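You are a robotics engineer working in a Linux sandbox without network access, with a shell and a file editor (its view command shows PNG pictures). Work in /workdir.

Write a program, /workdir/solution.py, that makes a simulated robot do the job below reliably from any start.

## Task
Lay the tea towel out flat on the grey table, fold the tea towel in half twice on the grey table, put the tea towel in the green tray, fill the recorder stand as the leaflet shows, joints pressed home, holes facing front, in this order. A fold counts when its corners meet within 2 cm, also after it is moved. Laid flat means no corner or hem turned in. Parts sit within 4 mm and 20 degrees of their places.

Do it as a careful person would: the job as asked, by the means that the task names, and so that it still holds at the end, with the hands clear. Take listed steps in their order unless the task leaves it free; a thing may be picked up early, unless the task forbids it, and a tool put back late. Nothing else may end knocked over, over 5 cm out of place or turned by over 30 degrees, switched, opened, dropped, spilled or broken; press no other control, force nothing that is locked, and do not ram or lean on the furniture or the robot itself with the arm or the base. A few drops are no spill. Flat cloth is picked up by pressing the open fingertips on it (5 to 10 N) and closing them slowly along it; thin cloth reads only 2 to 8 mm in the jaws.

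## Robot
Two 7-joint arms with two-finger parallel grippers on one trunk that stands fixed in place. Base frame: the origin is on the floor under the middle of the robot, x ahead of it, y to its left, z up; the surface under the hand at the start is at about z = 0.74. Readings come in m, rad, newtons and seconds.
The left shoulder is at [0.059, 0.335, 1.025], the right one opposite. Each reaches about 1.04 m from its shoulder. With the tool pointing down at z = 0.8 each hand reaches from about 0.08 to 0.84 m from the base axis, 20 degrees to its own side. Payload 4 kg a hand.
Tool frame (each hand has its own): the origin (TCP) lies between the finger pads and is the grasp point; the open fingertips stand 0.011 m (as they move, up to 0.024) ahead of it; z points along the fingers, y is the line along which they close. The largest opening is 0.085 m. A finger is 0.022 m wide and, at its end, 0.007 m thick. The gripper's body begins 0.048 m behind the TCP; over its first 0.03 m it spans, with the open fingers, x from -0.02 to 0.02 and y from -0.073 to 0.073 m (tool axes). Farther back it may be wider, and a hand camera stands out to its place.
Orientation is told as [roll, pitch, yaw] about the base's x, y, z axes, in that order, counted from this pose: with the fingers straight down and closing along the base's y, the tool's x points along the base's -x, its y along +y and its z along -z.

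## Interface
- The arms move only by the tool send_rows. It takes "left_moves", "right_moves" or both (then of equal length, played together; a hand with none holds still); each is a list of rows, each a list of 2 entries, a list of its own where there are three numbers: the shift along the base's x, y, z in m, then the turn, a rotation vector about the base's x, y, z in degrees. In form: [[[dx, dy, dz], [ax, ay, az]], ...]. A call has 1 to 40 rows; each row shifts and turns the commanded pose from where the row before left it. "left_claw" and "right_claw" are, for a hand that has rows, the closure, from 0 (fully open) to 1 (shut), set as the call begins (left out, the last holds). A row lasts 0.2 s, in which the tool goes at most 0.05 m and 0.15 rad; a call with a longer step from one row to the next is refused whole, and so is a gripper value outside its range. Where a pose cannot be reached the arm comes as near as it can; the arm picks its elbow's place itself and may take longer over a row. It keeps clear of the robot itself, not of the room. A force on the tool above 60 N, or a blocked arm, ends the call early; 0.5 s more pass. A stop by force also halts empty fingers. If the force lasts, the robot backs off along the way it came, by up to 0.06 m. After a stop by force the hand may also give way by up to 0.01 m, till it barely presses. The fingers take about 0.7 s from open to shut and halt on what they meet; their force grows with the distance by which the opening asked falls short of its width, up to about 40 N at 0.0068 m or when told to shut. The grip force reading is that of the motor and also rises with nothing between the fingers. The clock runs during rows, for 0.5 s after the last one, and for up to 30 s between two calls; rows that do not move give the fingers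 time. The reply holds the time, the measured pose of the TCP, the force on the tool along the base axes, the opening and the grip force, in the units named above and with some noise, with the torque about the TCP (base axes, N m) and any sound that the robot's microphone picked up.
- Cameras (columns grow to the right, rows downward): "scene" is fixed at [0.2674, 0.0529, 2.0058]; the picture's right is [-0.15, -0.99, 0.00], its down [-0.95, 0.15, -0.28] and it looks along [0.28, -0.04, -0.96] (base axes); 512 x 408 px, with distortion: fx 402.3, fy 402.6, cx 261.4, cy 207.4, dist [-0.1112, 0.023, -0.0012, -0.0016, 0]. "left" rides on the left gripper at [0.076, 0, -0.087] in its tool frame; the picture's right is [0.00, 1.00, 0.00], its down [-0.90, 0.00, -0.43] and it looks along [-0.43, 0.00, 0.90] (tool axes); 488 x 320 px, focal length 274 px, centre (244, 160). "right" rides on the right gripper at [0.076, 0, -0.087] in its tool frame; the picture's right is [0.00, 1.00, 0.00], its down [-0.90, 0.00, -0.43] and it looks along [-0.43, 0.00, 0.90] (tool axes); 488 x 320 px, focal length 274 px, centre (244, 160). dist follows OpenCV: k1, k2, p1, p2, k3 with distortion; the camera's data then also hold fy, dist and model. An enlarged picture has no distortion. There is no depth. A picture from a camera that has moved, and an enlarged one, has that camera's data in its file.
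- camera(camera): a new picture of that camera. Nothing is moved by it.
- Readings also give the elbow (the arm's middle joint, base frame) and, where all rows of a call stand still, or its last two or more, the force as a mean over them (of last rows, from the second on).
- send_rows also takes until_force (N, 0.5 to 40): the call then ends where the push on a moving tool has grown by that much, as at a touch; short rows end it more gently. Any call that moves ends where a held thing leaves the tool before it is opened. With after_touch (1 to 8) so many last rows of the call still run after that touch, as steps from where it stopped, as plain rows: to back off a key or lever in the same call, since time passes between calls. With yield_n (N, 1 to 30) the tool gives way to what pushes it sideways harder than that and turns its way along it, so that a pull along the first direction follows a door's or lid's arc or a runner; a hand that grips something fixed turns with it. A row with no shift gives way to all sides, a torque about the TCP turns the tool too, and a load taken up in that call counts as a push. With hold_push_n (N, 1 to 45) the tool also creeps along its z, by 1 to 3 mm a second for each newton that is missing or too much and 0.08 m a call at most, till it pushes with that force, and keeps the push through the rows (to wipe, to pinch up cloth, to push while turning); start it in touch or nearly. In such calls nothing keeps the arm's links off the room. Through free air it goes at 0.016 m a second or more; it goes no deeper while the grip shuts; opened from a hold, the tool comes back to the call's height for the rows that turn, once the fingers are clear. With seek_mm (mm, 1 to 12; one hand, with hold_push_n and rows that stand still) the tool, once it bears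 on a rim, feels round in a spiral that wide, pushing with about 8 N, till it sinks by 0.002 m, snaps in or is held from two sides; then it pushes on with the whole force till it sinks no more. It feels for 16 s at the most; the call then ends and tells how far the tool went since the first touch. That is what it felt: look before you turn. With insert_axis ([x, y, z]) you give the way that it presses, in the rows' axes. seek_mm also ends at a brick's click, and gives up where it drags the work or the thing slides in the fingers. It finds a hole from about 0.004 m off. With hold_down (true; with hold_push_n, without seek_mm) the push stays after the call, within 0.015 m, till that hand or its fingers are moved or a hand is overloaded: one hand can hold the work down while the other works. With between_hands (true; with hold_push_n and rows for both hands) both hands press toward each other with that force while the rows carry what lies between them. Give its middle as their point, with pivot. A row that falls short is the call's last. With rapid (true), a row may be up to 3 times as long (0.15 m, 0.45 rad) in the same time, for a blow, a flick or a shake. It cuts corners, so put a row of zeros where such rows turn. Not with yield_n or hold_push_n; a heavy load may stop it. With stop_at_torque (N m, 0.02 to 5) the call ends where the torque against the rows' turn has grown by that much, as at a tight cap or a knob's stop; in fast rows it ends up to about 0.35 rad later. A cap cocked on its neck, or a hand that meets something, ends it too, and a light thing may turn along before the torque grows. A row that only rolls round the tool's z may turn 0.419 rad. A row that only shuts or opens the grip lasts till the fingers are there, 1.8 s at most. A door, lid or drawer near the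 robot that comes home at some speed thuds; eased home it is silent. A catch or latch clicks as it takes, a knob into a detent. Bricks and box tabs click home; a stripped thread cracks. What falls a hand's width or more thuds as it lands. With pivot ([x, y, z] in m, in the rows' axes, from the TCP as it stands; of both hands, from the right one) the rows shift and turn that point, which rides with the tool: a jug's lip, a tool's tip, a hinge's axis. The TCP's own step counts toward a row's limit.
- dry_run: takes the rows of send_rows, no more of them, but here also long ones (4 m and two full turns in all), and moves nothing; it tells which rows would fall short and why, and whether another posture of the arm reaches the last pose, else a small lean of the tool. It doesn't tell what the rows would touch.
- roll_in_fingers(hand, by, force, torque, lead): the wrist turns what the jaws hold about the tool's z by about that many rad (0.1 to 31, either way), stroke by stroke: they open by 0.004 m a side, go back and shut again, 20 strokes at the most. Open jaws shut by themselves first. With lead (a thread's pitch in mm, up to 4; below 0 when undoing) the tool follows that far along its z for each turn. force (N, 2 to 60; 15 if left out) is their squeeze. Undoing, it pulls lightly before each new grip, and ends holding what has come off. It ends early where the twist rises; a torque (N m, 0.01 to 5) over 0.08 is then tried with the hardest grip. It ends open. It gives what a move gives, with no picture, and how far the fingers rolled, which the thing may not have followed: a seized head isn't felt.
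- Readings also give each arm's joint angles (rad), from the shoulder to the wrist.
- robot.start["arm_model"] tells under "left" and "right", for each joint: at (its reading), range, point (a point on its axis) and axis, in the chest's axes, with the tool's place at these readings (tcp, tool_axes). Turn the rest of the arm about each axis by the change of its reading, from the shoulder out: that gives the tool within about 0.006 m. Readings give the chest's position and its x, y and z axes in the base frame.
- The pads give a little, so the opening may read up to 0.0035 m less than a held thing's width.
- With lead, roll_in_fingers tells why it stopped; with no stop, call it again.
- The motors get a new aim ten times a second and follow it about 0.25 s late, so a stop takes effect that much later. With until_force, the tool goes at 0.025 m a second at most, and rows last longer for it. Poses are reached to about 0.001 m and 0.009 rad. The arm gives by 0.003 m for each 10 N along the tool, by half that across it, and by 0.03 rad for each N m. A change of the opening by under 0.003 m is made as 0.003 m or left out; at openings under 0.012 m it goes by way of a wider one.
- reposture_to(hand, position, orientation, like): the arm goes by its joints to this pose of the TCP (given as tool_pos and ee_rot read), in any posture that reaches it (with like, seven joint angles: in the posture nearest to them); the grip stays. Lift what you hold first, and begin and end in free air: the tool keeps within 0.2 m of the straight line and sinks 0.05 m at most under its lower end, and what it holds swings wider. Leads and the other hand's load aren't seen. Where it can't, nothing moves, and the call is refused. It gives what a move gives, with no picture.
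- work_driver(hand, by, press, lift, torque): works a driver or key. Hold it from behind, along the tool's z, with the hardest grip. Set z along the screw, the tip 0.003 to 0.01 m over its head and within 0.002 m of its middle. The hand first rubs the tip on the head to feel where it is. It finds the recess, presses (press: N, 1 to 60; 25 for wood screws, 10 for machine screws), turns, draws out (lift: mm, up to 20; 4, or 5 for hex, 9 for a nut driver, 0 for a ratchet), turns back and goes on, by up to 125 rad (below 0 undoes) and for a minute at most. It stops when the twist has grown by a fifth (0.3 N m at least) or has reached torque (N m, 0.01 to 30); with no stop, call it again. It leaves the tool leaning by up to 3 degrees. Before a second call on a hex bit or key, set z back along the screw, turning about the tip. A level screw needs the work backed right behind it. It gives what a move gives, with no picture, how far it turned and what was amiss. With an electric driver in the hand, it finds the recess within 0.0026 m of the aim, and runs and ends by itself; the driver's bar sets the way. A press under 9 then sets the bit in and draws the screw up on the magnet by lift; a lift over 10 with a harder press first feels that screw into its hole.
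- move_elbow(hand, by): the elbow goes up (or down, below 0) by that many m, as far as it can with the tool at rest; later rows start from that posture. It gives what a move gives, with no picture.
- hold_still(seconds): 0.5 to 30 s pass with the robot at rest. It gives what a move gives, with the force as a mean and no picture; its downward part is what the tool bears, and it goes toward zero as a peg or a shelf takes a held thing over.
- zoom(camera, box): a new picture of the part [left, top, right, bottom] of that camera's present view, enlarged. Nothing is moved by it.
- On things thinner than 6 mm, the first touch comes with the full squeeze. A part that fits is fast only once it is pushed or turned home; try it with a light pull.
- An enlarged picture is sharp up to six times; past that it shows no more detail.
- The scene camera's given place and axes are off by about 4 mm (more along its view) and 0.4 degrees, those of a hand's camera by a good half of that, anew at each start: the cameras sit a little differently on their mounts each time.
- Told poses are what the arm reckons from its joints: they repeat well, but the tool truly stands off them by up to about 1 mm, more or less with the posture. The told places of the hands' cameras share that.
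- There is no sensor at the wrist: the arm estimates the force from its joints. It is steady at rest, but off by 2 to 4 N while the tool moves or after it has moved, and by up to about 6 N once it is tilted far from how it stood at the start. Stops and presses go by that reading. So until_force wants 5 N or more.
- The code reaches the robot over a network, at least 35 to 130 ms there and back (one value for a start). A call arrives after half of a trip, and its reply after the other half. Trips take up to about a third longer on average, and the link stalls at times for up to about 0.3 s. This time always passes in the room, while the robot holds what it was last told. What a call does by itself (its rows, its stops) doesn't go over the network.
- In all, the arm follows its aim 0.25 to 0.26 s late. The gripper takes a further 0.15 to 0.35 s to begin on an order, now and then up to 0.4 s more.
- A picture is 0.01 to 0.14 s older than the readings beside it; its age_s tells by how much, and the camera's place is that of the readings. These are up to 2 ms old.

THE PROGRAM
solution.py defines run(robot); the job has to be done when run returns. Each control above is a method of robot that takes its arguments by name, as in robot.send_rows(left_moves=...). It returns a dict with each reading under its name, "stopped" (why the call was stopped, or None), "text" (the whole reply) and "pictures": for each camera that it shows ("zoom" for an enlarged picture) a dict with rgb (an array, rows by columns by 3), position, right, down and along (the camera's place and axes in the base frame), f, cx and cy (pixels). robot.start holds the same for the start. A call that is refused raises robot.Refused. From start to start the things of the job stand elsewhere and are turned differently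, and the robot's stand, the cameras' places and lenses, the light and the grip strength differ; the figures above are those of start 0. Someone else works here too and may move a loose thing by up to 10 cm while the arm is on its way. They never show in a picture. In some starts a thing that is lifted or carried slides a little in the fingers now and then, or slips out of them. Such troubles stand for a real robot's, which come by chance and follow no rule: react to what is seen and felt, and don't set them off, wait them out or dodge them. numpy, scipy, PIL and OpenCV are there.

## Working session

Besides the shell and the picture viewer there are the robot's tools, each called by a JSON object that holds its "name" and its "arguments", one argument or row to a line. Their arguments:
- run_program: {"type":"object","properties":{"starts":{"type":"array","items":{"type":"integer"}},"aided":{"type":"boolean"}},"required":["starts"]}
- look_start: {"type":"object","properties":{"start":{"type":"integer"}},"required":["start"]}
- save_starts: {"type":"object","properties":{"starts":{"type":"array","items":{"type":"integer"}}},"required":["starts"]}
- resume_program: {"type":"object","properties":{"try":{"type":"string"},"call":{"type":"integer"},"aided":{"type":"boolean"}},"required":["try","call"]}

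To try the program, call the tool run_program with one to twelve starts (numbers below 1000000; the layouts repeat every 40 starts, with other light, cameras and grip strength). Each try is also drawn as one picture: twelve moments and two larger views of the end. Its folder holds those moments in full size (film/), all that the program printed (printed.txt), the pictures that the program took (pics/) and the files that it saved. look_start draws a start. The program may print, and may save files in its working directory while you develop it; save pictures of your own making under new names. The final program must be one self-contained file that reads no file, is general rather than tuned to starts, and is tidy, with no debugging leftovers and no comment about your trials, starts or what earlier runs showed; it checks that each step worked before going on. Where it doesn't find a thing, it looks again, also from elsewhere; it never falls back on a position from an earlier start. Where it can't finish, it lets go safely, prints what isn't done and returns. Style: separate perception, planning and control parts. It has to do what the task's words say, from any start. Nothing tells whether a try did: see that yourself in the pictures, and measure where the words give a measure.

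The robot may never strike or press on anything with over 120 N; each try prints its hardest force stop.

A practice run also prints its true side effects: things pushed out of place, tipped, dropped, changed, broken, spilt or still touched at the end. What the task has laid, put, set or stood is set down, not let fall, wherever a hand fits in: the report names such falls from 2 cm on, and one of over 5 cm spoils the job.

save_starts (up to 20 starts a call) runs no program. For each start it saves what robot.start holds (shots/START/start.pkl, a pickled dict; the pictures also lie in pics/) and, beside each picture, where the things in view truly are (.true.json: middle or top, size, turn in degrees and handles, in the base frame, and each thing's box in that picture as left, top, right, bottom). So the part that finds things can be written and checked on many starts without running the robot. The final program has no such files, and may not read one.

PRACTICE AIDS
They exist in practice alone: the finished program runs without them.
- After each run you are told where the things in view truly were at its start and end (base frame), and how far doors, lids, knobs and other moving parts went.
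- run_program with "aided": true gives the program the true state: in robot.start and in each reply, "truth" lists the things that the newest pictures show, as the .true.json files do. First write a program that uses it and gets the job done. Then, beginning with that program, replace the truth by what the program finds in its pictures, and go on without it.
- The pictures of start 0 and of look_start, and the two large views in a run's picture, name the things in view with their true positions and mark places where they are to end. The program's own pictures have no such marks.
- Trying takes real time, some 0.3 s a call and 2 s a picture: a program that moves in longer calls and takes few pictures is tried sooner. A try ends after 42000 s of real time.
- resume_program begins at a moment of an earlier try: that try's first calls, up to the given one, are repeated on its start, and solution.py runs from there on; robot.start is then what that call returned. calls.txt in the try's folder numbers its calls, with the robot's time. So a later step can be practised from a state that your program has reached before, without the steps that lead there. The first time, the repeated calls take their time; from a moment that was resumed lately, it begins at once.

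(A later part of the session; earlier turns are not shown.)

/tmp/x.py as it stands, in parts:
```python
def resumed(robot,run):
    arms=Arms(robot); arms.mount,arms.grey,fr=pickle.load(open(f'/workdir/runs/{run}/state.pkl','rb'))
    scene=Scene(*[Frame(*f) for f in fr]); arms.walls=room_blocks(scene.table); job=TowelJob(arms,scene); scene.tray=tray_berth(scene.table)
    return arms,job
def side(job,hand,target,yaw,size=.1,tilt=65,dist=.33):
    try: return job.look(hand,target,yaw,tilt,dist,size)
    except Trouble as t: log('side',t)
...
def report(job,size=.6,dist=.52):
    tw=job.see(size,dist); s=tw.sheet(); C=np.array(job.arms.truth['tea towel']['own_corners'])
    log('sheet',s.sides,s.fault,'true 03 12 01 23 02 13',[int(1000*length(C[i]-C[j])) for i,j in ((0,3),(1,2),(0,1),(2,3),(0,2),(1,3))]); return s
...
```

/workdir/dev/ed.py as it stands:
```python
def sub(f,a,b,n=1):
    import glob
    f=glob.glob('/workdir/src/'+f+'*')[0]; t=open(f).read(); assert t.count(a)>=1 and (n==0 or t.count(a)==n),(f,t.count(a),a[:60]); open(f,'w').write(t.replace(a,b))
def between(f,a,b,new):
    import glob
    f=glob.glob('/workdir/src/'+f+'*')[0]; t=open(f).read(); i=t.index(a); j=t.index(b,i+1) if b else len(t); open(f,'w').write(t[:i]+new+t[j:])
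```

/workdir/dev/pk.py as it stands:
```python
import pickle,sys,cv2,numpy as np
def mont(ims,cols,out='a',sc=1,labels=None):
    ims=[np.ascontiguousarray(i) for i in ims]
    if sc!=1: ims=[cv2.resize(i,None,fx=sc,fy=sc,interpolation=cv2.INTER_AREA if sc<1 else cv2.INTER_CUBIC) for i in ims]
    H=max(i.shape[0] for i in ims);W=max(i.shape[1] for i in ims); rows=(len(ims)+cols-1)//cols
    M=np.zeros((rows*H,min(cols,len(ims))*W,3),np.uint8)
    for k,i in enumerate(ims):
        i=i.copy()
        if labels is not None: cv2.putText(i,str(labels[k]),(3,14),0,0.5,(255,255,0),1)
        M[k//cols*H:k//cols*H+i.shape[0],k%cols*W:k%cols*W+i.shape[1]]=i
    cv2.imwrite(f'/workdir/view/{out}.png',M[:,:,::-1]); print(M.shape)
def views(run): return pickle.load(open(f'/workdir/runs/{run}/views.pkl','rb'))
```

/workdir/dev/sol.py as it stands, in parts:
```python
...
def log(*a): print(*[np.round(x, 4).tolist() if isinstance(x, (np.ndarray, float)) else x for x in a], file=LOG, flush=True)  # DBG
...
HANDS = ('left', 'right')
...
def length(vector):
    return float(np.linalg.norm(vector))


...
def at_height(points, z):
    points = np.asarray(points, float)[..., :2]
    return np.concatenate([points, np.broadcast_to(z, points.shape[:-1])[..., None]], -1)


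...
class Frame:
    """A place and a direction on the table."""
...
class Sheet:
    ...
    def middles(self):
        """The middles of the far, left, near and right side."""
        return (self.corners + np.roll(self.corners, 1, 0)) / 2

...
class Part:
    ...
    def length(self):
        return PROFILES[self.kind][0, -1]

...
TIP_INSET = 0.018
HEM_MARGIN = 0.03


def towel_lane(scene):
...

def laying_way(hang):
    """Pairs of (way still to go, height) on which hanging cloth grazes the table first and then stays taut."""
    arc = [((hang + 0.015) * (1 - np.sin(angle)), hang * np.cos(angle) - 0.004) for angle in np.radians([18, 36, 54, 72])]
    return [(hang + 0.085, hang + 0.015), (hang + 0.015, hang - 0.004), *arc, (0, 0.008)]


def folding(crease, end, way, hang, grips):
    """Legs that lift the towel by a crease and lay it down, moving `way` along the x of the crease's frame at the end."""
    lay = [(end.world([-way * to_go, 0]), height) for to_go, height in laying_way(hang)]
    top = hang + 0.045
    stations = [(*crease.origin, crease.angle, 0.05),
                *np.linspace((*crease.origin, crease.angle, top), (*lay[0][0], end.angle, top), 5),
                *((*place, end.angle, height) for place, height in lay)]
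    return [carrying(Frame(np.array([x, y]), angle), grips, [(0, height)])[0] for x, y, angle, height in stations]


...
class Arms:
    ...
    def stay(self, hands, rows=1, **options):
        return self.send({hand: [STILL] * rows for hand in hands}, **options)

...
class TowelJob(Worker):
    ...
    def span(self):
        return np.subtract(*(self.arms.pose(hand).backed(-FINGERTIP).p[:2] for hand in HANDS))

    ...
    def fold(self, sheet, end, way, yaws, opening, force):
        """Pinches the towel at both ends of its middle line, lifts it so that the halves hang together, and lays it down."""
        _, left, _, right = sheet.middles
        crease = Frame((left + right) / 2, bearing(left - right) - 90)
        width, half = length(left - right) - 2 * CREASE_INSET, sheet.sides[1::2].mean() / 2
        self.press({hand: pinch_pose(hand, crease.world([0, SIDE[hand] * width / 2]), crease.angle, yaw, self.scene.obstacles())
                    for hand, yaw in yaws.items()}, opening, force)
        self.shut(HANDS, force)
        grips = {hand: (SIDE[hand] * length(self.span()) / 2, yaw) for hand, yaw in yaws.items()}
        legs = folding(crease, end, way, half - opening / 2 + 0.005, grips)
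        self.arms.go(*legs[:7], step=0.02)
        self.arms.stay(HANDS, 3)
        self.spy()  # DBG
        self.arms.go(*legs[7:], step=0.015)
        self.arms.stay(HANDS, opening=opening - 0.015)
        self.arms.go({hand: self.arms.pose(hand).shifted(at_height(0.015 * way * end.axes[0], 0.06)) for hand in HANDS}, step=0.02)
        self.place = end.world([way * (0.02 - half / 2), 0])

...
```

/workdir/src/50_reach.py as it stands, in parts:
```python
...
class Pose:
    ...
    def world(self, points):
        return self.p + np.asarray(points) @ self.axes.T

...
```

```bash
cd /workdir && cat dev/xr.py dev/x4.py dev/x3.py dev/b.sh dev/tl.sh dev/ed.py dev/build.py
```

```text
def resumed(robot,run):
    arms=Arms(robot); arms.mount,arms.grey,fr=pickle.load(open(f'/workdir/runs/{run}/state.pkl','rb'))
    scene=Scene(*[Frame(*f) for f in fr]); arms.walls=room_blocks(scene.table); job=TowelJob(arms,scene); scene.tray=tray_berth(scene.table)
    return arms,job
def side(job,hand,target,yaw,size=.1,tilt=65,dist=.33):
    try: return job.look(hand,target,yaw,tilt,dist,size)
    except Trouble as t: log('side',t)
def run(robot):
    try: test(robot)
    except Exception:
        import traceback; log(traceback.format_exc())
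    finally: pickle.dump(KEEP,open('views.pkl','wb'))
def report(job,size=.6,dist=.52):
    tw=job.see(size,dist); s=tw.sheet(); C=np.array(job.arms.truth['tea towel']['own_corners'])
    log('sheet',s.sides,s.fault,'true 03 12 01 23 02 13',[int(1000*length(C[i]-C[j])) for i,j in ((0,3),(1,2),(0,1),(2,3),(0,2),(1,3))]); return s
def spy(job):
    sh=job.shut; arms=job.arms
    def shut(h,*a):
        sh(h,*a)
        for k in h: arms.close_up(k,arms.pose(k).p-.015*UP,.07)
    job.shut=shut
def fold1h(job,place,line,half=.145,yaw2=270):
    arms,lane=job.arms,job.lane
    p=pinch_pose('left',place,line,180)
    job.press({'left':p},PINCH_OPENING); job.shut(['left'])
    top=half+.035
    arms.go({'left':p.backed(.04)},{'left':tip_pose('left',at_height(place,TABLE_Z+top),p.yaw)},step=.02)
    g={'left':(0,lane.angle+yaw2)}
    arms.go(*carrying(lane,g,[(-.025,top)]),step=.02); arms.stay(['left'],3)
    r=arms.robot; uv=scene_px(r,arms.pose('left').p-.08*UP); arms.keep('scene',r.zoom(camera='scene',box=[int(np.clip(v,0,m)) for v,m in zip((uv[0]-70,uv[1]-56,uv[0]+70,uv[1]+56),(512,408,512,408))]))
    log('hang',arms.truth.get('tea towel'))
    arms.go(*carrying(lane,g,[(-.025,half-.04),(half-.02,.035),(half+HEM_MARGIN,.01)]),step=.02)
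    arms.stay(['left'],opening=.034)
    arms.go({'left':arms.pose('left').shifted(at_height(.012*heading(lane.angle),.06))},step=.02)
def scene_px(r,P):
    c=r.camera(camera='scene')['pictures']['scene']; d=P-np.array(c['position'])
    return np.array([c['cx'],c['cy']])+c['f']*np.array([d@c['right'],d@c['down']])/(d@c['along'])
def test(robot):
    arms,job=resumed(robot,'036_start36'); L=job.lane; job.place=L.world([.23,0])
    job.fold(report(job),Frame(L.world([.18,-.115]),L.angle+90),-1,{'left':90,'right':90},.052,7)
    s=report(job); log('RESUME AT',arms.calls); spy(job); arms.watch=1
    job.fold(s,Frame(L.world([.27,-.02]),L.angle),1,{'left':270,'right':90},.068,16); arms.watch=0
    s=report(job,.3,.45)


def run(robot):
    try:
        arms=Arms(robot); scene,pics=survey(arms)
        pickle.dump((arms.mount,arms.grey,[(f.origin,f.angle) for f in (scene.table,scene.tray,scene.leaflet,scene.stand,scene.board)]),open('state.pkl','wb'))
        job=TowelJob(arms,scene); log('lane',job.lane)
        job.slide_tray(tray_berth(scene.table))
        job.spread()
    except Exception:
        import traceback; log(traceback.format_exc())
    finally: pickle.dump(KEEP,open('views.pkl','wb'))
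#!/bin/bash
cd /workdir; cat dev/xr.py dev/$1.py > /tmp/x.py; python dev/build.py dev /tmp/x.py; python -m py_compile solution.py
#!/bin/bash
# compact towel log: tl.sh RUN [from] [to]
sed -E 's/ e\[[^]]*\]//g; s/@-?[0-9]+>/>/g; s/array//g; s/np.float64//g; s/([^g][0-9]\.[0-9]{3})[0-9]+/\1/g; s/, /,/g; s/0\././g; s/\{.name.:.tea towel.*own_corners.://; s/,.box.*//' /workdir/runs/$1/log.txt | cut -c1-${4:-190} | sed -n "${2:-1},${3:-999}p"
def sub(f,a,b,n=1):
    import glob
    f=glob.glob('/workdir/src/'+f+'*')[0]; t=open(f).read(); assert t.count(a)>=1 and (n==0 or t.count(a)==n),(f,t.count(a),a[:60]); open(f,'w').write(t.replace(a,b))
def between(f,a,b,new):
    import glob
    f=glob.glob('/workdir/src/'+f+'*')[0]; t=open(f).read(); i=t.index(a); j=t.index(b,i+1) if b else len(t); open(f,'w').write(t[:i]+new+t[j:])
import glob,sys
t=''.join(open(f).read() for f in sorted(glob.glob('/workdir/src/*.py')))
open('/workdir/dev/sol.py','w').write(t)
if 'final' in sys.argv: t=''.join(l for l in t.splitlines(True) if not l.rstrip().endswith('# DBG'))
if 'final' in sys.argv or 'dev' in sys.argv:
    if 'dev' in sys.argv and len(sys.argv)>2: t+=open(sys.argv[2]).read()
    open('/workdir/solution.py','w').write(t.rstrip()+'\n')
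```

```bash
cd /workdir && dev/tl.sh 045_start36 1 999 170 | grep -v "elbow" | cut -c1-170; ls runs/045_start36 runs/045_start36/film
```

```text
   #1 t151 r<[.420,-.370,1.099] y180 l0> F[-1.1,2.7,-2.3] g.0525  
   #2 t153 l<[.465,.174,1.151] y180 l26> F[1.0,3.3,.9] g.0853  
SEE .112 {'name': 'tea towel','centre': [.521,.187,.741],'corners': [[.339,.03,.743],[.723,.054,.741],[.702,.342,.741],[.311,.319,.741]],'top_z': .751,'own_corners': [[.3
sheet [.288,.390,.292,.382] .005 true 03 12 01 23 02 13 [391,384,290,288,489,478]
   #4 t159 l<[.508,.321,.845] y94 l0> F[.3,1.4,.4] g.0525  
   #5 t163 r<[.529,.063,.845] y95 l0> F[-2.4,1.0,-2.0] g.0525  
   #6 t165 l<[.509,.312,.764] y95 l0> F[-.8,-.9,2.2] g.0525 r<[.529,.061,.765] y94 l0> F[-1.6,.3,-.6] g.0525  
   #7 t166 l<[.510,.312,.762] y95 l0> F[-.6,-.6,6.1] g.0525 r<[.530,.062,.762] y94 l0> F[-2.6,-.8,6.9] g.0527 7  
   #8 t168 l<[.510,.312,.764] y95 l0> F[.5,-.6,5.9] g.0405 r<[.530,.063,.764] y94 l0> F[-1.2,-.3,7.3] g.0408 7  
   #9 t169 l<[.510,.311,.764] y95 l0> F[.3,.1,7.0] g.0307 r<[.530,.063,.765] y95 l0> F[-1.2,-.1,8.1] g.0288 7  
   #10 t171 l<[.510,.312,.765] y95 l0> F[-.2,-.4,5.8] g.0187 r<[.530,.063,.765] y95 l1> F[-1.7,.4,7.5] g.0192 7  
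   #11 t177 l<[.510,.312,.765] y95 l0> F[-1.0,.0,7.4] g.0025 r<[.531,.063,.765] y95 l1> F[-.5,1.3,6.7] g.0025 7  
   #12 t184 l<[.313,.307,.946] y183 l0> F[.6,-.5,1.8] g.0025 r<[.554,.310,.939] y182 l28> F[-1.6,1.6,-2.1] g.0025  
   #13 t185 l<[.315,.308,.948] y183 l0> F[.0,-.6,1.8] g.0025 r<[.557,.312,.946] y183 l28> F[-2.9,1.7,-.8] g.0025  
   #14 t186 l<[.315,.308,.948] y183 l0> F[.1,-.6,1.9] g.0025 r<[.557,.312,.946] y183 l28> F[-2.7,1.9,-.7] g.0025  
   #17 t192 l<[.328,.051,.770] y183 l0> F[-.6,-1.1,1.5] g.0025 r<[.578,.065,.775] y183 l1> F[-.5,1.3,2.9] g.0025  
   #18 t194 l<[.328,.051,.771] y183 l0> F[-.5,-1.0,1.4] g.0365 r<[.579,.064,.775] y183 l1> F[-.7,.7,-1.8] g.0365  
   #19 t195 l<[.329,.036,.830] y183 l0> F[-.7,.0,-1.7] g.0365 r<[.577,.048,.830] y183 l0> F[.2,1.2,-2.4] g.0365  
   #20 t200 r<[.420,-.369,1.099] y180 l0> F[-.3,.9,-1.2] g.0365  
   #21 t203 l<[.417,.134,1.150] y180 l25> F[-1.3,.8,1.0] g.0853  
SEE .056 {'name': 'tea towel','centre': [.45,.125,.743],'corners': [[.312,.032,.756],[.601,.041,.756],[.595,.225,.741],[.292,.203,.741]],'top_z': .771,'own_corners': [[.2
sheet [.192,.301,.187,.293] .010 true 03 12 01 23 02 13 [14,8,295,292,303,284]
RESUME AT 22
   #23 t209 l<[.440,.309,.841] y273 l0> F[.0,-.1,2.0] g.0685  
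      C [[292,203,1],[587,222,1],[595,225,1],[303,212,3],.771]
   #24 t214 r<[.453,.049,.841] y93 l0> F[-1.0,2.0,-1.5] g.0675  
      C [[292,203,1],[587,222,1],[595,225,1],[303,212,3],.771]
   #25 t217 l<[.446,.198,.760] y273 l0> F[-1.2,.3,1.0] g.0685 r<[.453,.049,.761] y93 l0> F[-.6,1.5,1.1] g.0675  
      C [[292,203,1],[587,222,1],[595,225,1],[303,212,3],.771]
   #26 t218 l<[.446,.198,.758] y273 l0> F[-1.9,.8,16.1] g.0695 r<[.454,.050,.758] y93 l0> F[-2.4,-1.1,14.1] g.0688 16  
      C [[292,203,1],[587,222,1],[595,225,1],[303,212,3],.771]
   #27 t219 l<[.447,.198,.761] y273 l0> F[-.4,1.4,15.8] g.0595 r<[.455,.052,.760] y93 l1> F[-3.0,-.1,16.2] g.06 16  
      C [[299,205,1],[584,223,1],[592,227,1],[310,214,3],.77]
   #28 t221 l<[.447,.197,.763] y273 l0> F[-.6,1.9,16.5] g.0473 r<[.455,.053,.763] y93 l0> F[-3.1,.8,16.7] g.048 16  
      C [[304,205,1],[578,223,1],[586,227,1],[315,214,3],.77]
   #29 t222 l<[.448,.197,.765] y273 l0> F[-1.5,.5,16.4] g.036 r<[.454,.053,.764] y93 l0> F[-3.5,2.4,16.1] g.0367 16  
      C [[310,206,1],[572,223,1],[580,227,1],[321,215,3],.77]
   #30 t224 l<[.447,.198,.766] y273 l0> F[-1.3,.1,15.9] g.0248 r<[.455,.053,.765] y93 l1> F[-3.5,2.3,15.5] g.0255 16  
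      C [[316,206,1],[565,223,1],[573,227,1],[328,216,3],.77]
   #31 t225 l<[.446,.198,.766] y273 l0> F[-1.8,-.6,18.0] g.0127 r<[.454,.053,.766] y93 l1> F[-4.0,2.4,16.2] g.016 16  
      C [[322,207,1],[560,222,1],[568,226,1],[333,217,3],.771]
   #32 t228 l<[.448,.197,.766] y273 l1> F[-.6,-.5,14.8] g.004 r<[.455,.052,.766] y93 l1> F[-3.1,2.7,15.9] g.0053 16  
      C [[322,206,1],[559,221,1],[566,225,2],[334,215,3],.771]
   #35 t232 l<[.326,.219,.890] y273 l0> F[-.4,-3.9,1.9] g.004 r<[.335,.071,.886] y93 l1> F[.3,5.3,-1.5] g.0035  
      C [[331,216,1],[322,231,7],[331,239,11],[301,228,11],.893]
   #36 t233 l<[.329,.219,.896] y273 l0> F[.1,.1,-.4] g.004 r<[.336,.073,.896] y93 l0> F[-1.1,3.5,-3.2] g.0035  
      C [[332,213,1],[337,232,13],[344,239,18],[318,227,16],.899]
   #37 t234 l<[.329,.219,.896] y273 l0> F[.1,.2,-.2] g.004 r<[.336,.073,.895] y93 l0> F[-1.1,2.9,-2.7] g.0035  
      C [[332,212,1],[327,231,13],[337,238,17],[312,228,16],.899]
   #40 t239 l<[.533,.228,.770] y273 l0> F[-.9,-.1,2.4] g.004 r<[.541,.086,.773] y93 l0> F[-.8,3.5,4.5] g.0035  
      C [[405,221,3],[425,239,2],[443,249,4],[417,238,3],.777]
   #41 t242 l<[.533,.229,.769] y273 l0> F[.0,-.2,.2] g.0527 r<[.541,.086,.774] y93 l0> F[.4,2.2,-1.1] g.0527  
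      C [[394,213,3],[419,234,2],[440,246,4],[403,229,2],.778]
   #42 t243 l<[.548,.230,.829] y273 l0> F[.4,.8,-.4] g.0527 r<[.556,.085,.829] y93 l0> F[-.7,2.2,-2.5] g.0527  
      C [[394,213,3],[419,234,2],[440,246,4],[403,229,2],.779]
   #43 t249 r<[.419,-.370,1.100] y180 l0> F[-1.4,.7,-2.4] g.0527  
   #44 t254 l<[.452,.154,1.081] y180 l25> F[-.8,1.2,1.2] g.0853  
SEE .026 {'name': 'tea towel','centre': [.489,.148,.747],'corners': [[.435,.039,.753],[.564,.063,.76],[.542,.251,.741],[.403,.229,.742]],'top_z': .779,'own_corners': [[.3
sheet [.196,.143,.197,.127] .011 true 03 12 01 23 02 13 [18,24,32,40,56,16]
runs/045_start36:
calls.txt
film
film.png
log.txt
pics
printed.txt
solution.py
views.pkl

runs/045_start36/film:
00_149s.png
01_159s.png
02_168s.png
03_177s.png
04_186s.png
05_200s.png
06_200s.png
07_214s.png
08_228s.png
09_234s.png
10_249s.png
11_254s.png
```

```bash
cd /workdir && cat src/50_reach.py | sed -n 1,150p
```

```text
# ============================================================================
# Planning
# ============================================================================

SHOULDER = {'left': np.array([0.06, 0.335, 1.025]), 'right': np.array([0.06, -0.335, 1.025])}
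UPPER_ARM, FOREARM, WRIST_TO_TCP = 0.421, 0.314, 0.31
WIDEST = 0.0853
CAMERA_IN_TOOL = np.array([0.076, 0.0, -0.087])
CAMERA_TILT = 25.5
DOWN_AXES = np.diag([-1.0, 1.0, -1.0])


def lean_matrix(lean):
    return turned([lean[1], -lean[0], 0], 1)


class Pose:
    """A tool pose: turned by `yaw` about the vertical, then tipped so that the fingers point toward `lean`.

    The length of `lean` is the angle from straight down. At yaw 180 the camera is on the far side.
    """

    def __init__(self, p, yaw=180.0, lean=(0, 0)):
        self.p, self.yaw, self.lean = np.array(p, float), float(yaw), np.array(lean, float)
        self.axes = lean_matrix(self.lean) @ turned(UP, self.yaw) @ DOWN_AXES

    @staticmethod
    def of(p, axes, near_yaw=180.0):
        lean = unit(axes[:2, 2]) * np.degrees(np.arccos(np.clip(-axes[2, 2], -1, 1)))
        upright = lean_matrix(lean).T @ axes @ DOWN_AXES
        return Pose(p, near_yaw + wrap(bearing(upright[:, 0]) - near_yaw), lean)

    def shifted(self, by):
        return Pose(self.p + (at_height(by, 0.0) if len(by) == 2 else by), self.yaw, self.lean)

    def at_z(self, z):
        return Pose(at_height(self.p, z), self.yaw, self.lean)

    def backed(self, by):
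        return self.shifted(-by * self.axes[:, 2])

    def toward(self, other, t):
        return Pose(self.p + t * (other.p - self.p), self.yaw + t * (other.yaw - self.yaw),
                    self.lean + t * (other.lean - self.lean))

    def turn_to(self, other):
        return abs(other.yaw - self.yaw) + length(other.lean - self.lean)

    def world(self, points):
        return self.p + np.asarray(points) @ self.axes.T

    def local(self, points):
        return (np.asarray(points) - self.p) @ self.axes

    def __repr__(s): return f'<{np.round(s.p, 4).tolist()} y{s.yaw:.0f} l{length(s.lean):.0f}@{bearing(s.lean):.0f}>'  # DBG


def middle_yaw(hand, pose):
    """The yaw at which the last wrist joint is in the middle of its range."""
    return 180 + bearing(pose.backed(WRIST_TO_TCP).p - SHOULDER[hand])


def in_reach(hand, pose, twist=158):
    """Whether the arm gets to the pose elbow up, with room in its joints.

    The wrist has to stay bent downward: where it straightens, the elbow swings out sideways.
    """
    wrist = pose.p - WRIST_TO_TCP * pose.axes[:, 2] - SHOULDER[hand]
    span = length(wrist)
    near_trunk = wrist[0] < 0.08 + 0.2 * max(0, -SIDE[hand] * wrist[1])
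    if near_trunk or not 0.31 < span < 0.71 or abs(pose.yaw - 180 - bearing(wrist)) > twist:
        return False
    along = wrist / span
    foot = (UPPER_ARM ** 2 - FOREARM ** 2 + span ** 2) / (2 * span)
    forearm = unit((span - foot) * along - np.sqrt(UPPER_ARM ** 2 - foot ** 2) * unit(UP - along[2] * along))
    outward = at_height(unit(wrist[:2]), 0.0)
    under = forearm[2] * outward - (forearm @ outward) * UP
    return forearm @ pose.axes[:, 2] > np.cos(np.radians(108)) and under @ pose.axes[:, 2] > 0.2


def eased(hand, pose, way=None, most=50):
    """The pose, leaned no more than the arm needs: along `way`, else along the line from the shoulder."""
    way = unit((pose.p - SHOULDER[hand])[:2]) if way is None else way
    options = (Pose(pose.p, pose.yaw, pose.lean + way * lean) for lean in sorted(range(-most, most + 1, 2), key=abs))
    return next((option for option in options if in_reach(hand, option, twist=np.inf)), None)


def unwound(hand, pose):
    """The same pose with its yaw inside the last joint's range."""
    middle = middle_yaw(hand, pose)
    return Pose(pose.p, middle + wrap(pose.yaw - middle), pose.lean)


def eye(target, yaw, tilt, distance):
    """The pose whose camera looks at the target along `yaw`, `tilt` away from straight down."""
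    pose = Pose(np.zeros(3), yaw, heading(yaw) * (tilt - CAMERA_TILT))
    sight = lean_matrix(heading(yaw) * tilt) @ -UP
    return pose.shifted(np.asarray(target) - sight * distance - pose.world(CAMERA_IN_TOOL))


def finger_reach(opening):
    """How far the fingertips stand ahead of the TCP."""
    return np.sqrt(0.0571 ** 2 - (opening / 2 - 0.0051) ** 2) - 0.032


def hand_balls(opening):
    """Balls (x, y, z, radius in the tool frame) that fill the fingers, the gripper, the camera and the wrist."""
    inner, tip = opening / 2, finger_reach(opening)
    links = [((inner + 0.0035, tip - 0.0035), (inner + 0.008, tip - 0.04), 0.011, 0.004),
             ((inner + 0.008, tip - 0.04), (inner + 0.0255, tip - 0.051), 0.0135, 0.007),
             ((inner + 0.0255, tip - 0.051), (0.062, -0.08), 0.0135, 0.007),
             ((inner + 0.008, tip - 0.046), (0.0132, -0.077), 0.0195, 0.007)]
    balls = [(x, side * y, z, radius) for start, end, half_width, radius in links for y, z in np.linspace(start, end, 5)
             for x in np.linspace(radius - half_width, half_width - radius, 3) for side in (1, -1)]
    balls += [(0, y, -0.1, 0.034) for y in (-0.012, 0.012)] + [(0, 0, z, 0.046) for z in np.arange(-0.33, -0.12, 0.025)]
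    balls += [(x, y, -0.102, 0.02) for x in (-0.038, 0.055, 0.08) for y in (-0.012, 0.012)]
    return np.array(balls)


def placed(balls, pose):
    return np.column_stack([pose.world(balls[:, :3]), balls[:, 3]])


@dataclass(eq=False)
class Block:
    """An upright box to keep clear of."""
    frame: Frame
    size: np.ndarray
    top: float

    def distance(self, points):
        return outside(*(np.abs(self.frame.local(points)) - np.asarray(self.size) / 2).T, points[:, 2] - self.top)


class Tent(Block):
    """A folded card that stands on its two long edges."""

    def distance(self, points):
        x, y = np.abs(self.frame.local(points)).T
        slope = unit([self.top - TABLE_Z, self.size[0] / 2])
        return outside(x * slope[0] + (points[:, 2] - self.top) * slope[1] - 0.01, y - self.size[1] / 2 - 0.01,
                       points[:, 2] - self.top)


class OtherHand:
    """The hand that stays where it is, with the margin that the robot keeps from it."""

    def __init__(self, pose):
        self.balls = placed(np.array([(0, 0, z, 0.085) for z in np.arange(-0.33, 0, 0.05)] + [(0.06, 0, -0.1, 0.07)]), pose)
```

```bash
cd /workdir && cat > /tmp/e.py <<'EOF'
import sys; sys.path.insert(0,'dev')
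from ed import *
between('60','def laying_way','def folding','''def laying_way(hang):
    """Pairs of (way still to go, height) on which hanging cloth grazes the table first and then trails in a wide bend."""
    arc = [((hang + 0.015) * (1 - np.sin(angle)), hang * np.cos(angle) - 0.004) for angle in np.radians([18, 36])]
    return [(hang + 0.085, hang + 0.015), (hang + 0.015, hang - 0.004), *arc, (0.012, LETTING_GO)]


''')
sub('60','HEM_MARGIN = 0.03\n','HEM_MARGIN = 0.03\nLETTING_GO = 0.042\n')
sub('60','top = hang + 0.045','top = hang + 0.055')
sub('80','SIDE[hand] * length(self.span()) / 2, yaw)','SIDE[hand] * (length(self.span()) / 2 - 0.002), yaw)')
sub('80','''        self.arms.stay(HANDS, opening=opening - 0.015)
''','''        self.arms.stay(HANDS, opening=0.04)
''')
EOF
python /tmp/e.py; cat > dev/x4.py <<'EOF'
def test(robot):
    arms,job=resumed(robot,'036_start36'); L=job.lane; job.place=L.world([.23,0]); s=report(job); arms.watch=1
    job.fold(s,Frame(L.world([.18,-.115]),L.angle+90),-1,{'left':90,'right':90},.052,7); arms.watch=0
    s=report(job); side(job,'left',at_height(s.middles[2]-[0,.05],.75),180,.16,55); log('RESUME AT',arms.calls); arms.watch=1
    job.fold(s,Frame(L.world([.27,-.02]),L.angle),1,{'left':270,'right':90},.068,16); arms.watch=0
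    s=report(job,.3,.45); side(job,'left',at_height(s.middles[1],.75),90,.14,60)
EOF
cat > dev/tc.sh <<'EOF'
#!/bin/bash
# only the lines that matter: moves without press and corners
cd /workdir; dev/tl.sh $1 1 999 ${2:-150} | sed -E 's/ F\[[^]]*\]//g; s/^SEE ([.0-9]+).*top_z.: ([.0-9]+).*/SEE \1 top \2/' | awk '/^ +C /{ if ($0!=last && keep) print; last=$0; next} /^ +#/{keep=($0 ~ /g\.00/ || prev ~ /g\.00/ || pp ~ /g\.00/); pp=prev; prev=$0; if(keep) print; next} !/elbow/{print}'
EOF
chmod +x dev/tc.sh; sed -n 150,251p src/50_reach.py; dev/b.sh x4
```

```text
        self.balls = placed(np.array([(0, 0, z, 0.085) for z in np.arange(-0.33, 0, 0.05)] + [(0.06, 0, -0.1, 0.07)]), pose)

    def distance(self, points):
        return (np.linalg.norm(points[:, None] - self.balls[:, :3], axis=2) - self.balls[:, 3]).min(1)


def clearance(balls, obstacles):
    return min((float((thing.distance(balls[:, :3]) - balls[:, 3]).min()) for thing in obstacles), default=1.0)


def room_blocks(table):
    """The walls behind and to the right of the table, and the robot's own stand."""
    return [Block(Frame(table.world([TABLE_SIZE[0] / 2 + 0.5, 0]), table.angle), (1, 4), 3),
            Block(Frame(table.world([0, -TABLE_SIZE[1] / 2 - 0.5]), table.angle), (4, 1), 3),
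            Block(Frame(np.zeros(2), 0), (0.44, 0.94), 0.81)]


class Chain:
    """An arm's joints, for foreseeing where its elbow goes."""

    def __init__(self, model, chest):
        self.zero, self.axes = np.array(model['at']), np.array(model['axis'], float)
        self.points = np.vstack([model['point'], model['tcp']]) + chest

    def joints(self, angles):
        points, axes = self.points.copy(), self.axes.copy()
        for i, angle in enumerate(np.degrees(angles - self.zero)):
            turn = turned(axes[i], angle)
            points[i + 1:] = points[i] + (points[i + 1:] - points[i]) @ turn.T
            axes[i + 1:] = axes[i + 1:] @ turn.T
        return points, axes

    def jacobian(self, angles):
        points, axes = self.joints(angles)
        return np.vstack([np.cross(axes, points[7] - points[:7]).T, axes.T])

    def safe_rows(self, angles, rows, walls):
        """How many of the rows can run before the elbow has swung too far aside or toward a wall."""
        angles = np.array(angles, float)
        for count, (shift, turn) in enumerate(rows):
            for _ in range(2):
                angles += np.linalg.pinv(self.jacobian(angles), 0.01) @ np.r_[shift, np.radians(turn)] / 2
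            shoulder, elbow, wrist = self.joints(angles)[0][[1, 3, 5]]
            aside = unit(np.cross(UP, wrist - shoulder))
            swing = (elbow - shoulder) @ aside
            room, best = (clearance(np.array([[*place, 0]]), walls) for place in (elbow, elbow - swing * aside))
            if abs(swing) > 0.15 or abs(angles[2]) > 0.8 or room < min(0.11, best - 0.025):
                return count
        return len(rows)

    def untwisting(self, angles):
        """Postures, all with the same tool pose, that take the twist out of the upper arm and so raise the elbow."""
        angles, count, postures = np.array(angles, float), int(abs(angles[2]) / 0.45) + 1, []
        step = -angles[2] / count / 10
        for _ in range(count):
            for _ in range(10):
                jacobian = self.jacobian(angles)
                angles += np.insert(np.linalg.pinv(np.delete(jacobian, 2, 1), 0.01) @ (-step * jacobian[:, 2]), 2, step)
            postures.append(angles.copy())
        return postures


def way_clearance(poses, balls, obstacles):
    """The least clearance along straight legs between poses."""
    steps = [a.toward(b, t) for a, b in zip(poses, poses[1:])
             for t in np.linspace(0, 1, int(length(b.p - a.p) / 0.012 + a.turn_to(b) / 8) + 2)]
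    return clearance(np.concatenate([placed(balls, pose) for pose in steps]), obstacles)


def route(hand, start, goal, balls, obstacles):
    """Poses that lead up, across and down to the goal, no higher than need be; None if there is no way."""
    def climb(pose, z):
        return [eased(hand, pose.at_z(level)) for level in np.linspace(pose.p[2], z, int((z - pose.p[2]) / 0.09) + 2)[1:]]

    walls = obstacles[:2]
    beside_wall = min(clearance(placed(balls, pose), walls) for pose in (start, goal))
    for bulge in (0, 0.1):
        for z in np.arange(max(start.p[2], goal.p[2]), 1.35, 0.025):
            up, down = climb(start, z), climb(goal, z)
            if None in up + down:
                break
            ends = [pose.shifted([0, bulge]) for pose in (up[-1], down[-1])]
            across = [eased(hand, ends[0].toward(ends[1], t)) for t in (np.linspace(0, 1, 5) if bulge else (0.25, 0.5, 0.75))]
            level = [up[-1], *across, down[-1]]
            if None not in across and way_clearance(level, balls, obstacles[2:]) > 0.022 \
                    and way_clearance(level, balls, walls) > min(0.022, beside_wall - 0.003):
                return [*up, *across, *down[::-1], goal]
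    return None


def viewpoint(hand, target, yaw, tilt, distance, obstacles, screens=()):
    """A clear, reachable camera pose near the one asked for, with no screen before the target; None if there is none."""
    changes = sorted(itertools.product(range(-40, 41, 10), range(-30, 21, 5), range(0, 21, 4)),
                     key=lambda c: abs(c[0]) + 2 * abs(c[1]) + 2 * c[2])
    balls = hand_balls(WIDEST)
    for more_yaw, more_tilt, farther in changes:
        pose = unwound(hand, eye(target, yaw + more_yaw, tilt + more_tilt, distance + farther / 100))
        sight = np.column_stack([np.linspace(target, pose.world(CAMERA_IN_TOOL), 30)[2:], np.full(28, 0.012)])
        if in_reach(hand, pose) and clearance(placed(balls, pose), obstacles) > 0.03 and clearance(sight, screens) > 0:
            return pose
    return None
```

{"name": "resume_program", "arguments": {
  "try": "038_start36",
  "call": 75,
  "aided": true
}}

```text
start 36: the program ran to its end; ended at 262 s after 47 calls; force stops 0; side effects: none; picture: runs/046_start36/film.png
truly, at the start (base frame, m): tea towel middle [0.486, 0.074, 0.757], its own corners [[0.389, 0.022, 0.755], [0.453, 0.073, 0.741], [0.649, 0.028, 0.761], [0.46, 0.207, 0.741]], 30% lying open; grey table top [0.593, 0.044, 0.74], turned -87.0 degrees; towel tray top [0.472, 0.345, 0.744], turned -96.0 degrees; recorder stand middle [0.474, -0.141, 0.765], turned -117.0 degrees; cleaning rod middle [0.668, -0.444, 0.855], turned -98.0 degrees; cream foot joint middle [0.485, -0.354, 0.781], turned -98.0 degrees; red foot joint middle [0.431, -0.485, 0.754], turned 161.0 degrees; blue foot joint middle [0.422, -0.345, 0.781], turned -98.0 degrees; cream middle joint middle [0.538, -0.431, 0.835], turned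 -98.0 degrees; cream head joint middle [0.612, -0.373, 0.811], turned -98.0 degrees; red middle joint middle [0.602, -0.44, 0.835], turned -98.0 degrees; red head joint middle [0.548, -0.364, 0.811], turned -98.0 degrees; blue middle joint middle [0.675, -0.382, 0.835], turned -98.0 degrees; blue head joint middle [0.475, -0.422, 0.811], turned -98.0 degrees; drying board middle [0.543, -0.397, 0.759], turned -98.0 degrees; green tray middle [0.472, 0.345, 0.755], turned -96.0 degrees
truly, at the end (base frame, m): tea towel middle [0.493, 0.151, 0.745], its own corners [[0.399, 0.226, 0.742], [0.427, 0.242, 0.743], [0.437, 0.247, 0.743], [0.413, 0.236, 0.743]], 28% lying open; grey table top [0.593, 0.044, 0.74], turned -87.0 degrees; towel tray top [0.413, 0.511, 0.744], turned -87.0 degrees; recorder stand middle [0.474, -0.141, 0.765], turned -117.0 degrees; cleaning rod middle [0.668, -0.444, 0.855], turned -98.0 degrees; cream foot joint middle [0.485, -0.354, 0.781], turned -98.0 degrees; red foot joint middle [0.431, -0.485, 0.754], turned 161.0 degrees; blue foot joint middle [0.422, -0.345, 0.781], turned -98.0 degrees; cream middle joint middle [0.538, -0.431, 0.835], turned -98.0 degrees; cream head joint middle [0.612, -0.373, 0.811], turned -98.0 degrees; red middle joint middle [0.602, -0.44, 0.835], turned -98.0 degrees; red head joint middle [0.548, -0.364, 0.811], turned -98.0 degrees; blue middle joint middle [0.675, -0.382, 0.835], turned -98.0 degrees; blue head joint middle [0.475, -0.422, 0.811], turned -98.0 degrees; drying board middle [0.543, -0.397, 0.759], turned -98.0 degrees
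```

```bash
cd /workdir && dev/tc.sh 046_start36; cat dev/v.py; python dev/v.py 046_start36 'V[1:]' 3 1
```

```text
SEE .112 top .751
sheet [.288,.390,.292,.382] .006 true 03 12 01 23 02 13 [391,384,290,288,489,478]
   #11 t177 l<[.510,.311,.765] y95 l0> g.0025 r<[.531,.064,.765] y95 l0> g.0027 7  
      C [[331,322,1],[360,31,3],[713,55,1],[686,344,1],.759]
   #12 t184 l<[.316,.308,.947] y183 l1> g.0025 r<[.552,.31,.94] y183 l26> g.0025  
      C [[291,298,1],[578,316,2],[587,341,6],[301,318,3],.938]
   #13 t185 l<[.317,.307,.949] y183 l0> g.0025 r<[.555,.313,.945] y183 l26> g.0025  
      C [[293,296,3],[582,326,8],[591,343,12],[304,317,4],.942]
   #14 t186 l<[.317,.307,.949] y183 l0> g.0025 r<[.555,.313,.946] y183 l26> g.0025  
      C [[294,293,3],[582,329,9],[591,345,13],[304,316,4],.942]
   #17 t191 l<[.330,.063,.803] y183 l0> g.0025 r<[.574,.075,.804] y183 l0> g.0025  
      C [[295,214,1],[584,231,1],[593,231,1],[305,220,2],.795]
   #18 t193 l<[.330,.063,.803] y183 l0> g.0395 r<[.574,.075,.804] y183 l0> g.0395  
      C [[295,214,1],[584,231,1],[593,231,1],[305,220,3],.757]
   #19 t194 l<[.331,.048,.863] y183 l0> g.0395 r<[.574,.060,.864] y183 l0> g.0395  
SEE .057 top .757
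sheet [.191,.296,.194,.295] .009 true 03 12 01 23 02 13 [11,9,289,288,298,279]
RESUME AT 24
   #34 t232 l<[.449,.205,.766] y272 l0> g.0045 r<[.454,.057,.766] y92 l1> g.004 16  
      C [[324,215,1],[561,227,1],[566,231,2],[336,222,4],.771]
   #35 t237 l<[.327,.218,.887] y273 l0> g.0045 r<[.335,.071,.884] y93 l1> g.0035  
      C [[324,221,1],[332,235,5],[337,240,6],[321,229,6],.89]
   #36 t238 l<[.330,.218,.896] y273 l0> g.0045 r<[.338,.074,.895] y93 l0> g.0035  
      C [[322,220,1],[326,235,14],[335,239,16],[317,230,16],.9]
   #37 t239 l<[.330,.218,.896] y273 l0> g.0045 r<[.338,.074,.895] y93 l0> g.0035  
      C [[322,220,1],[327,235,14],[335,239,16],[317,230,16],.9]
   #40 t243 l<[.522,.227,.803] y273 l0> g.0045 r<[.528,.085,.804] y93 l0> g.0035  
      C [[399,226,2],[427,242,3],[437,247,3],[414,237,3],.807]
   #41 t244 l<[.521,.227,.803] y273 l0> g.0405 r<[.528,.085,.804] y93 l0> g.0395  
      C [[399,226,2],[427,242,3],[437,247,3],[413,236,3],.77]
   #42 t246 l<[.536,.229,.864] y273 l0> g.0405 r<[.543,.085,.863] y93 l0> g.0395  
SEE .030 top .77
sheet [.200,.158,.199,.141] .013 true 03 12 01 23 02 13 [17,11,32,26,43,15]
import sys; sys.path.insert(0,'/workdir/dev')
from pk import *
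V=views(sys.argv[1]); sel=eval(sys.argv[2]) if len(sys.argv)>2 else V
mont([v['rgb'][:320] if v['hand']!='scene' else cv2.resize(v['rgb'],None,fx=320/v['rgb'].shape[0],fy=320/v['rgb'].shape[0],interpolation=cv2.INTER_AREA) for v in [dict(v,rgb=cv2.resize(v['rgb'],(488,320),interpolation=cv2.INTER_AREA)) if v['hand']!='scene' else v for v in sel]],int(sys.argv[3]) if len(sys.argv)>3 else 4,sc=float(sys.argv[4]) if len(sys.argv)>4 else .8,labels=[v['call'] for v in sel])
(640, 1464, 3)
```

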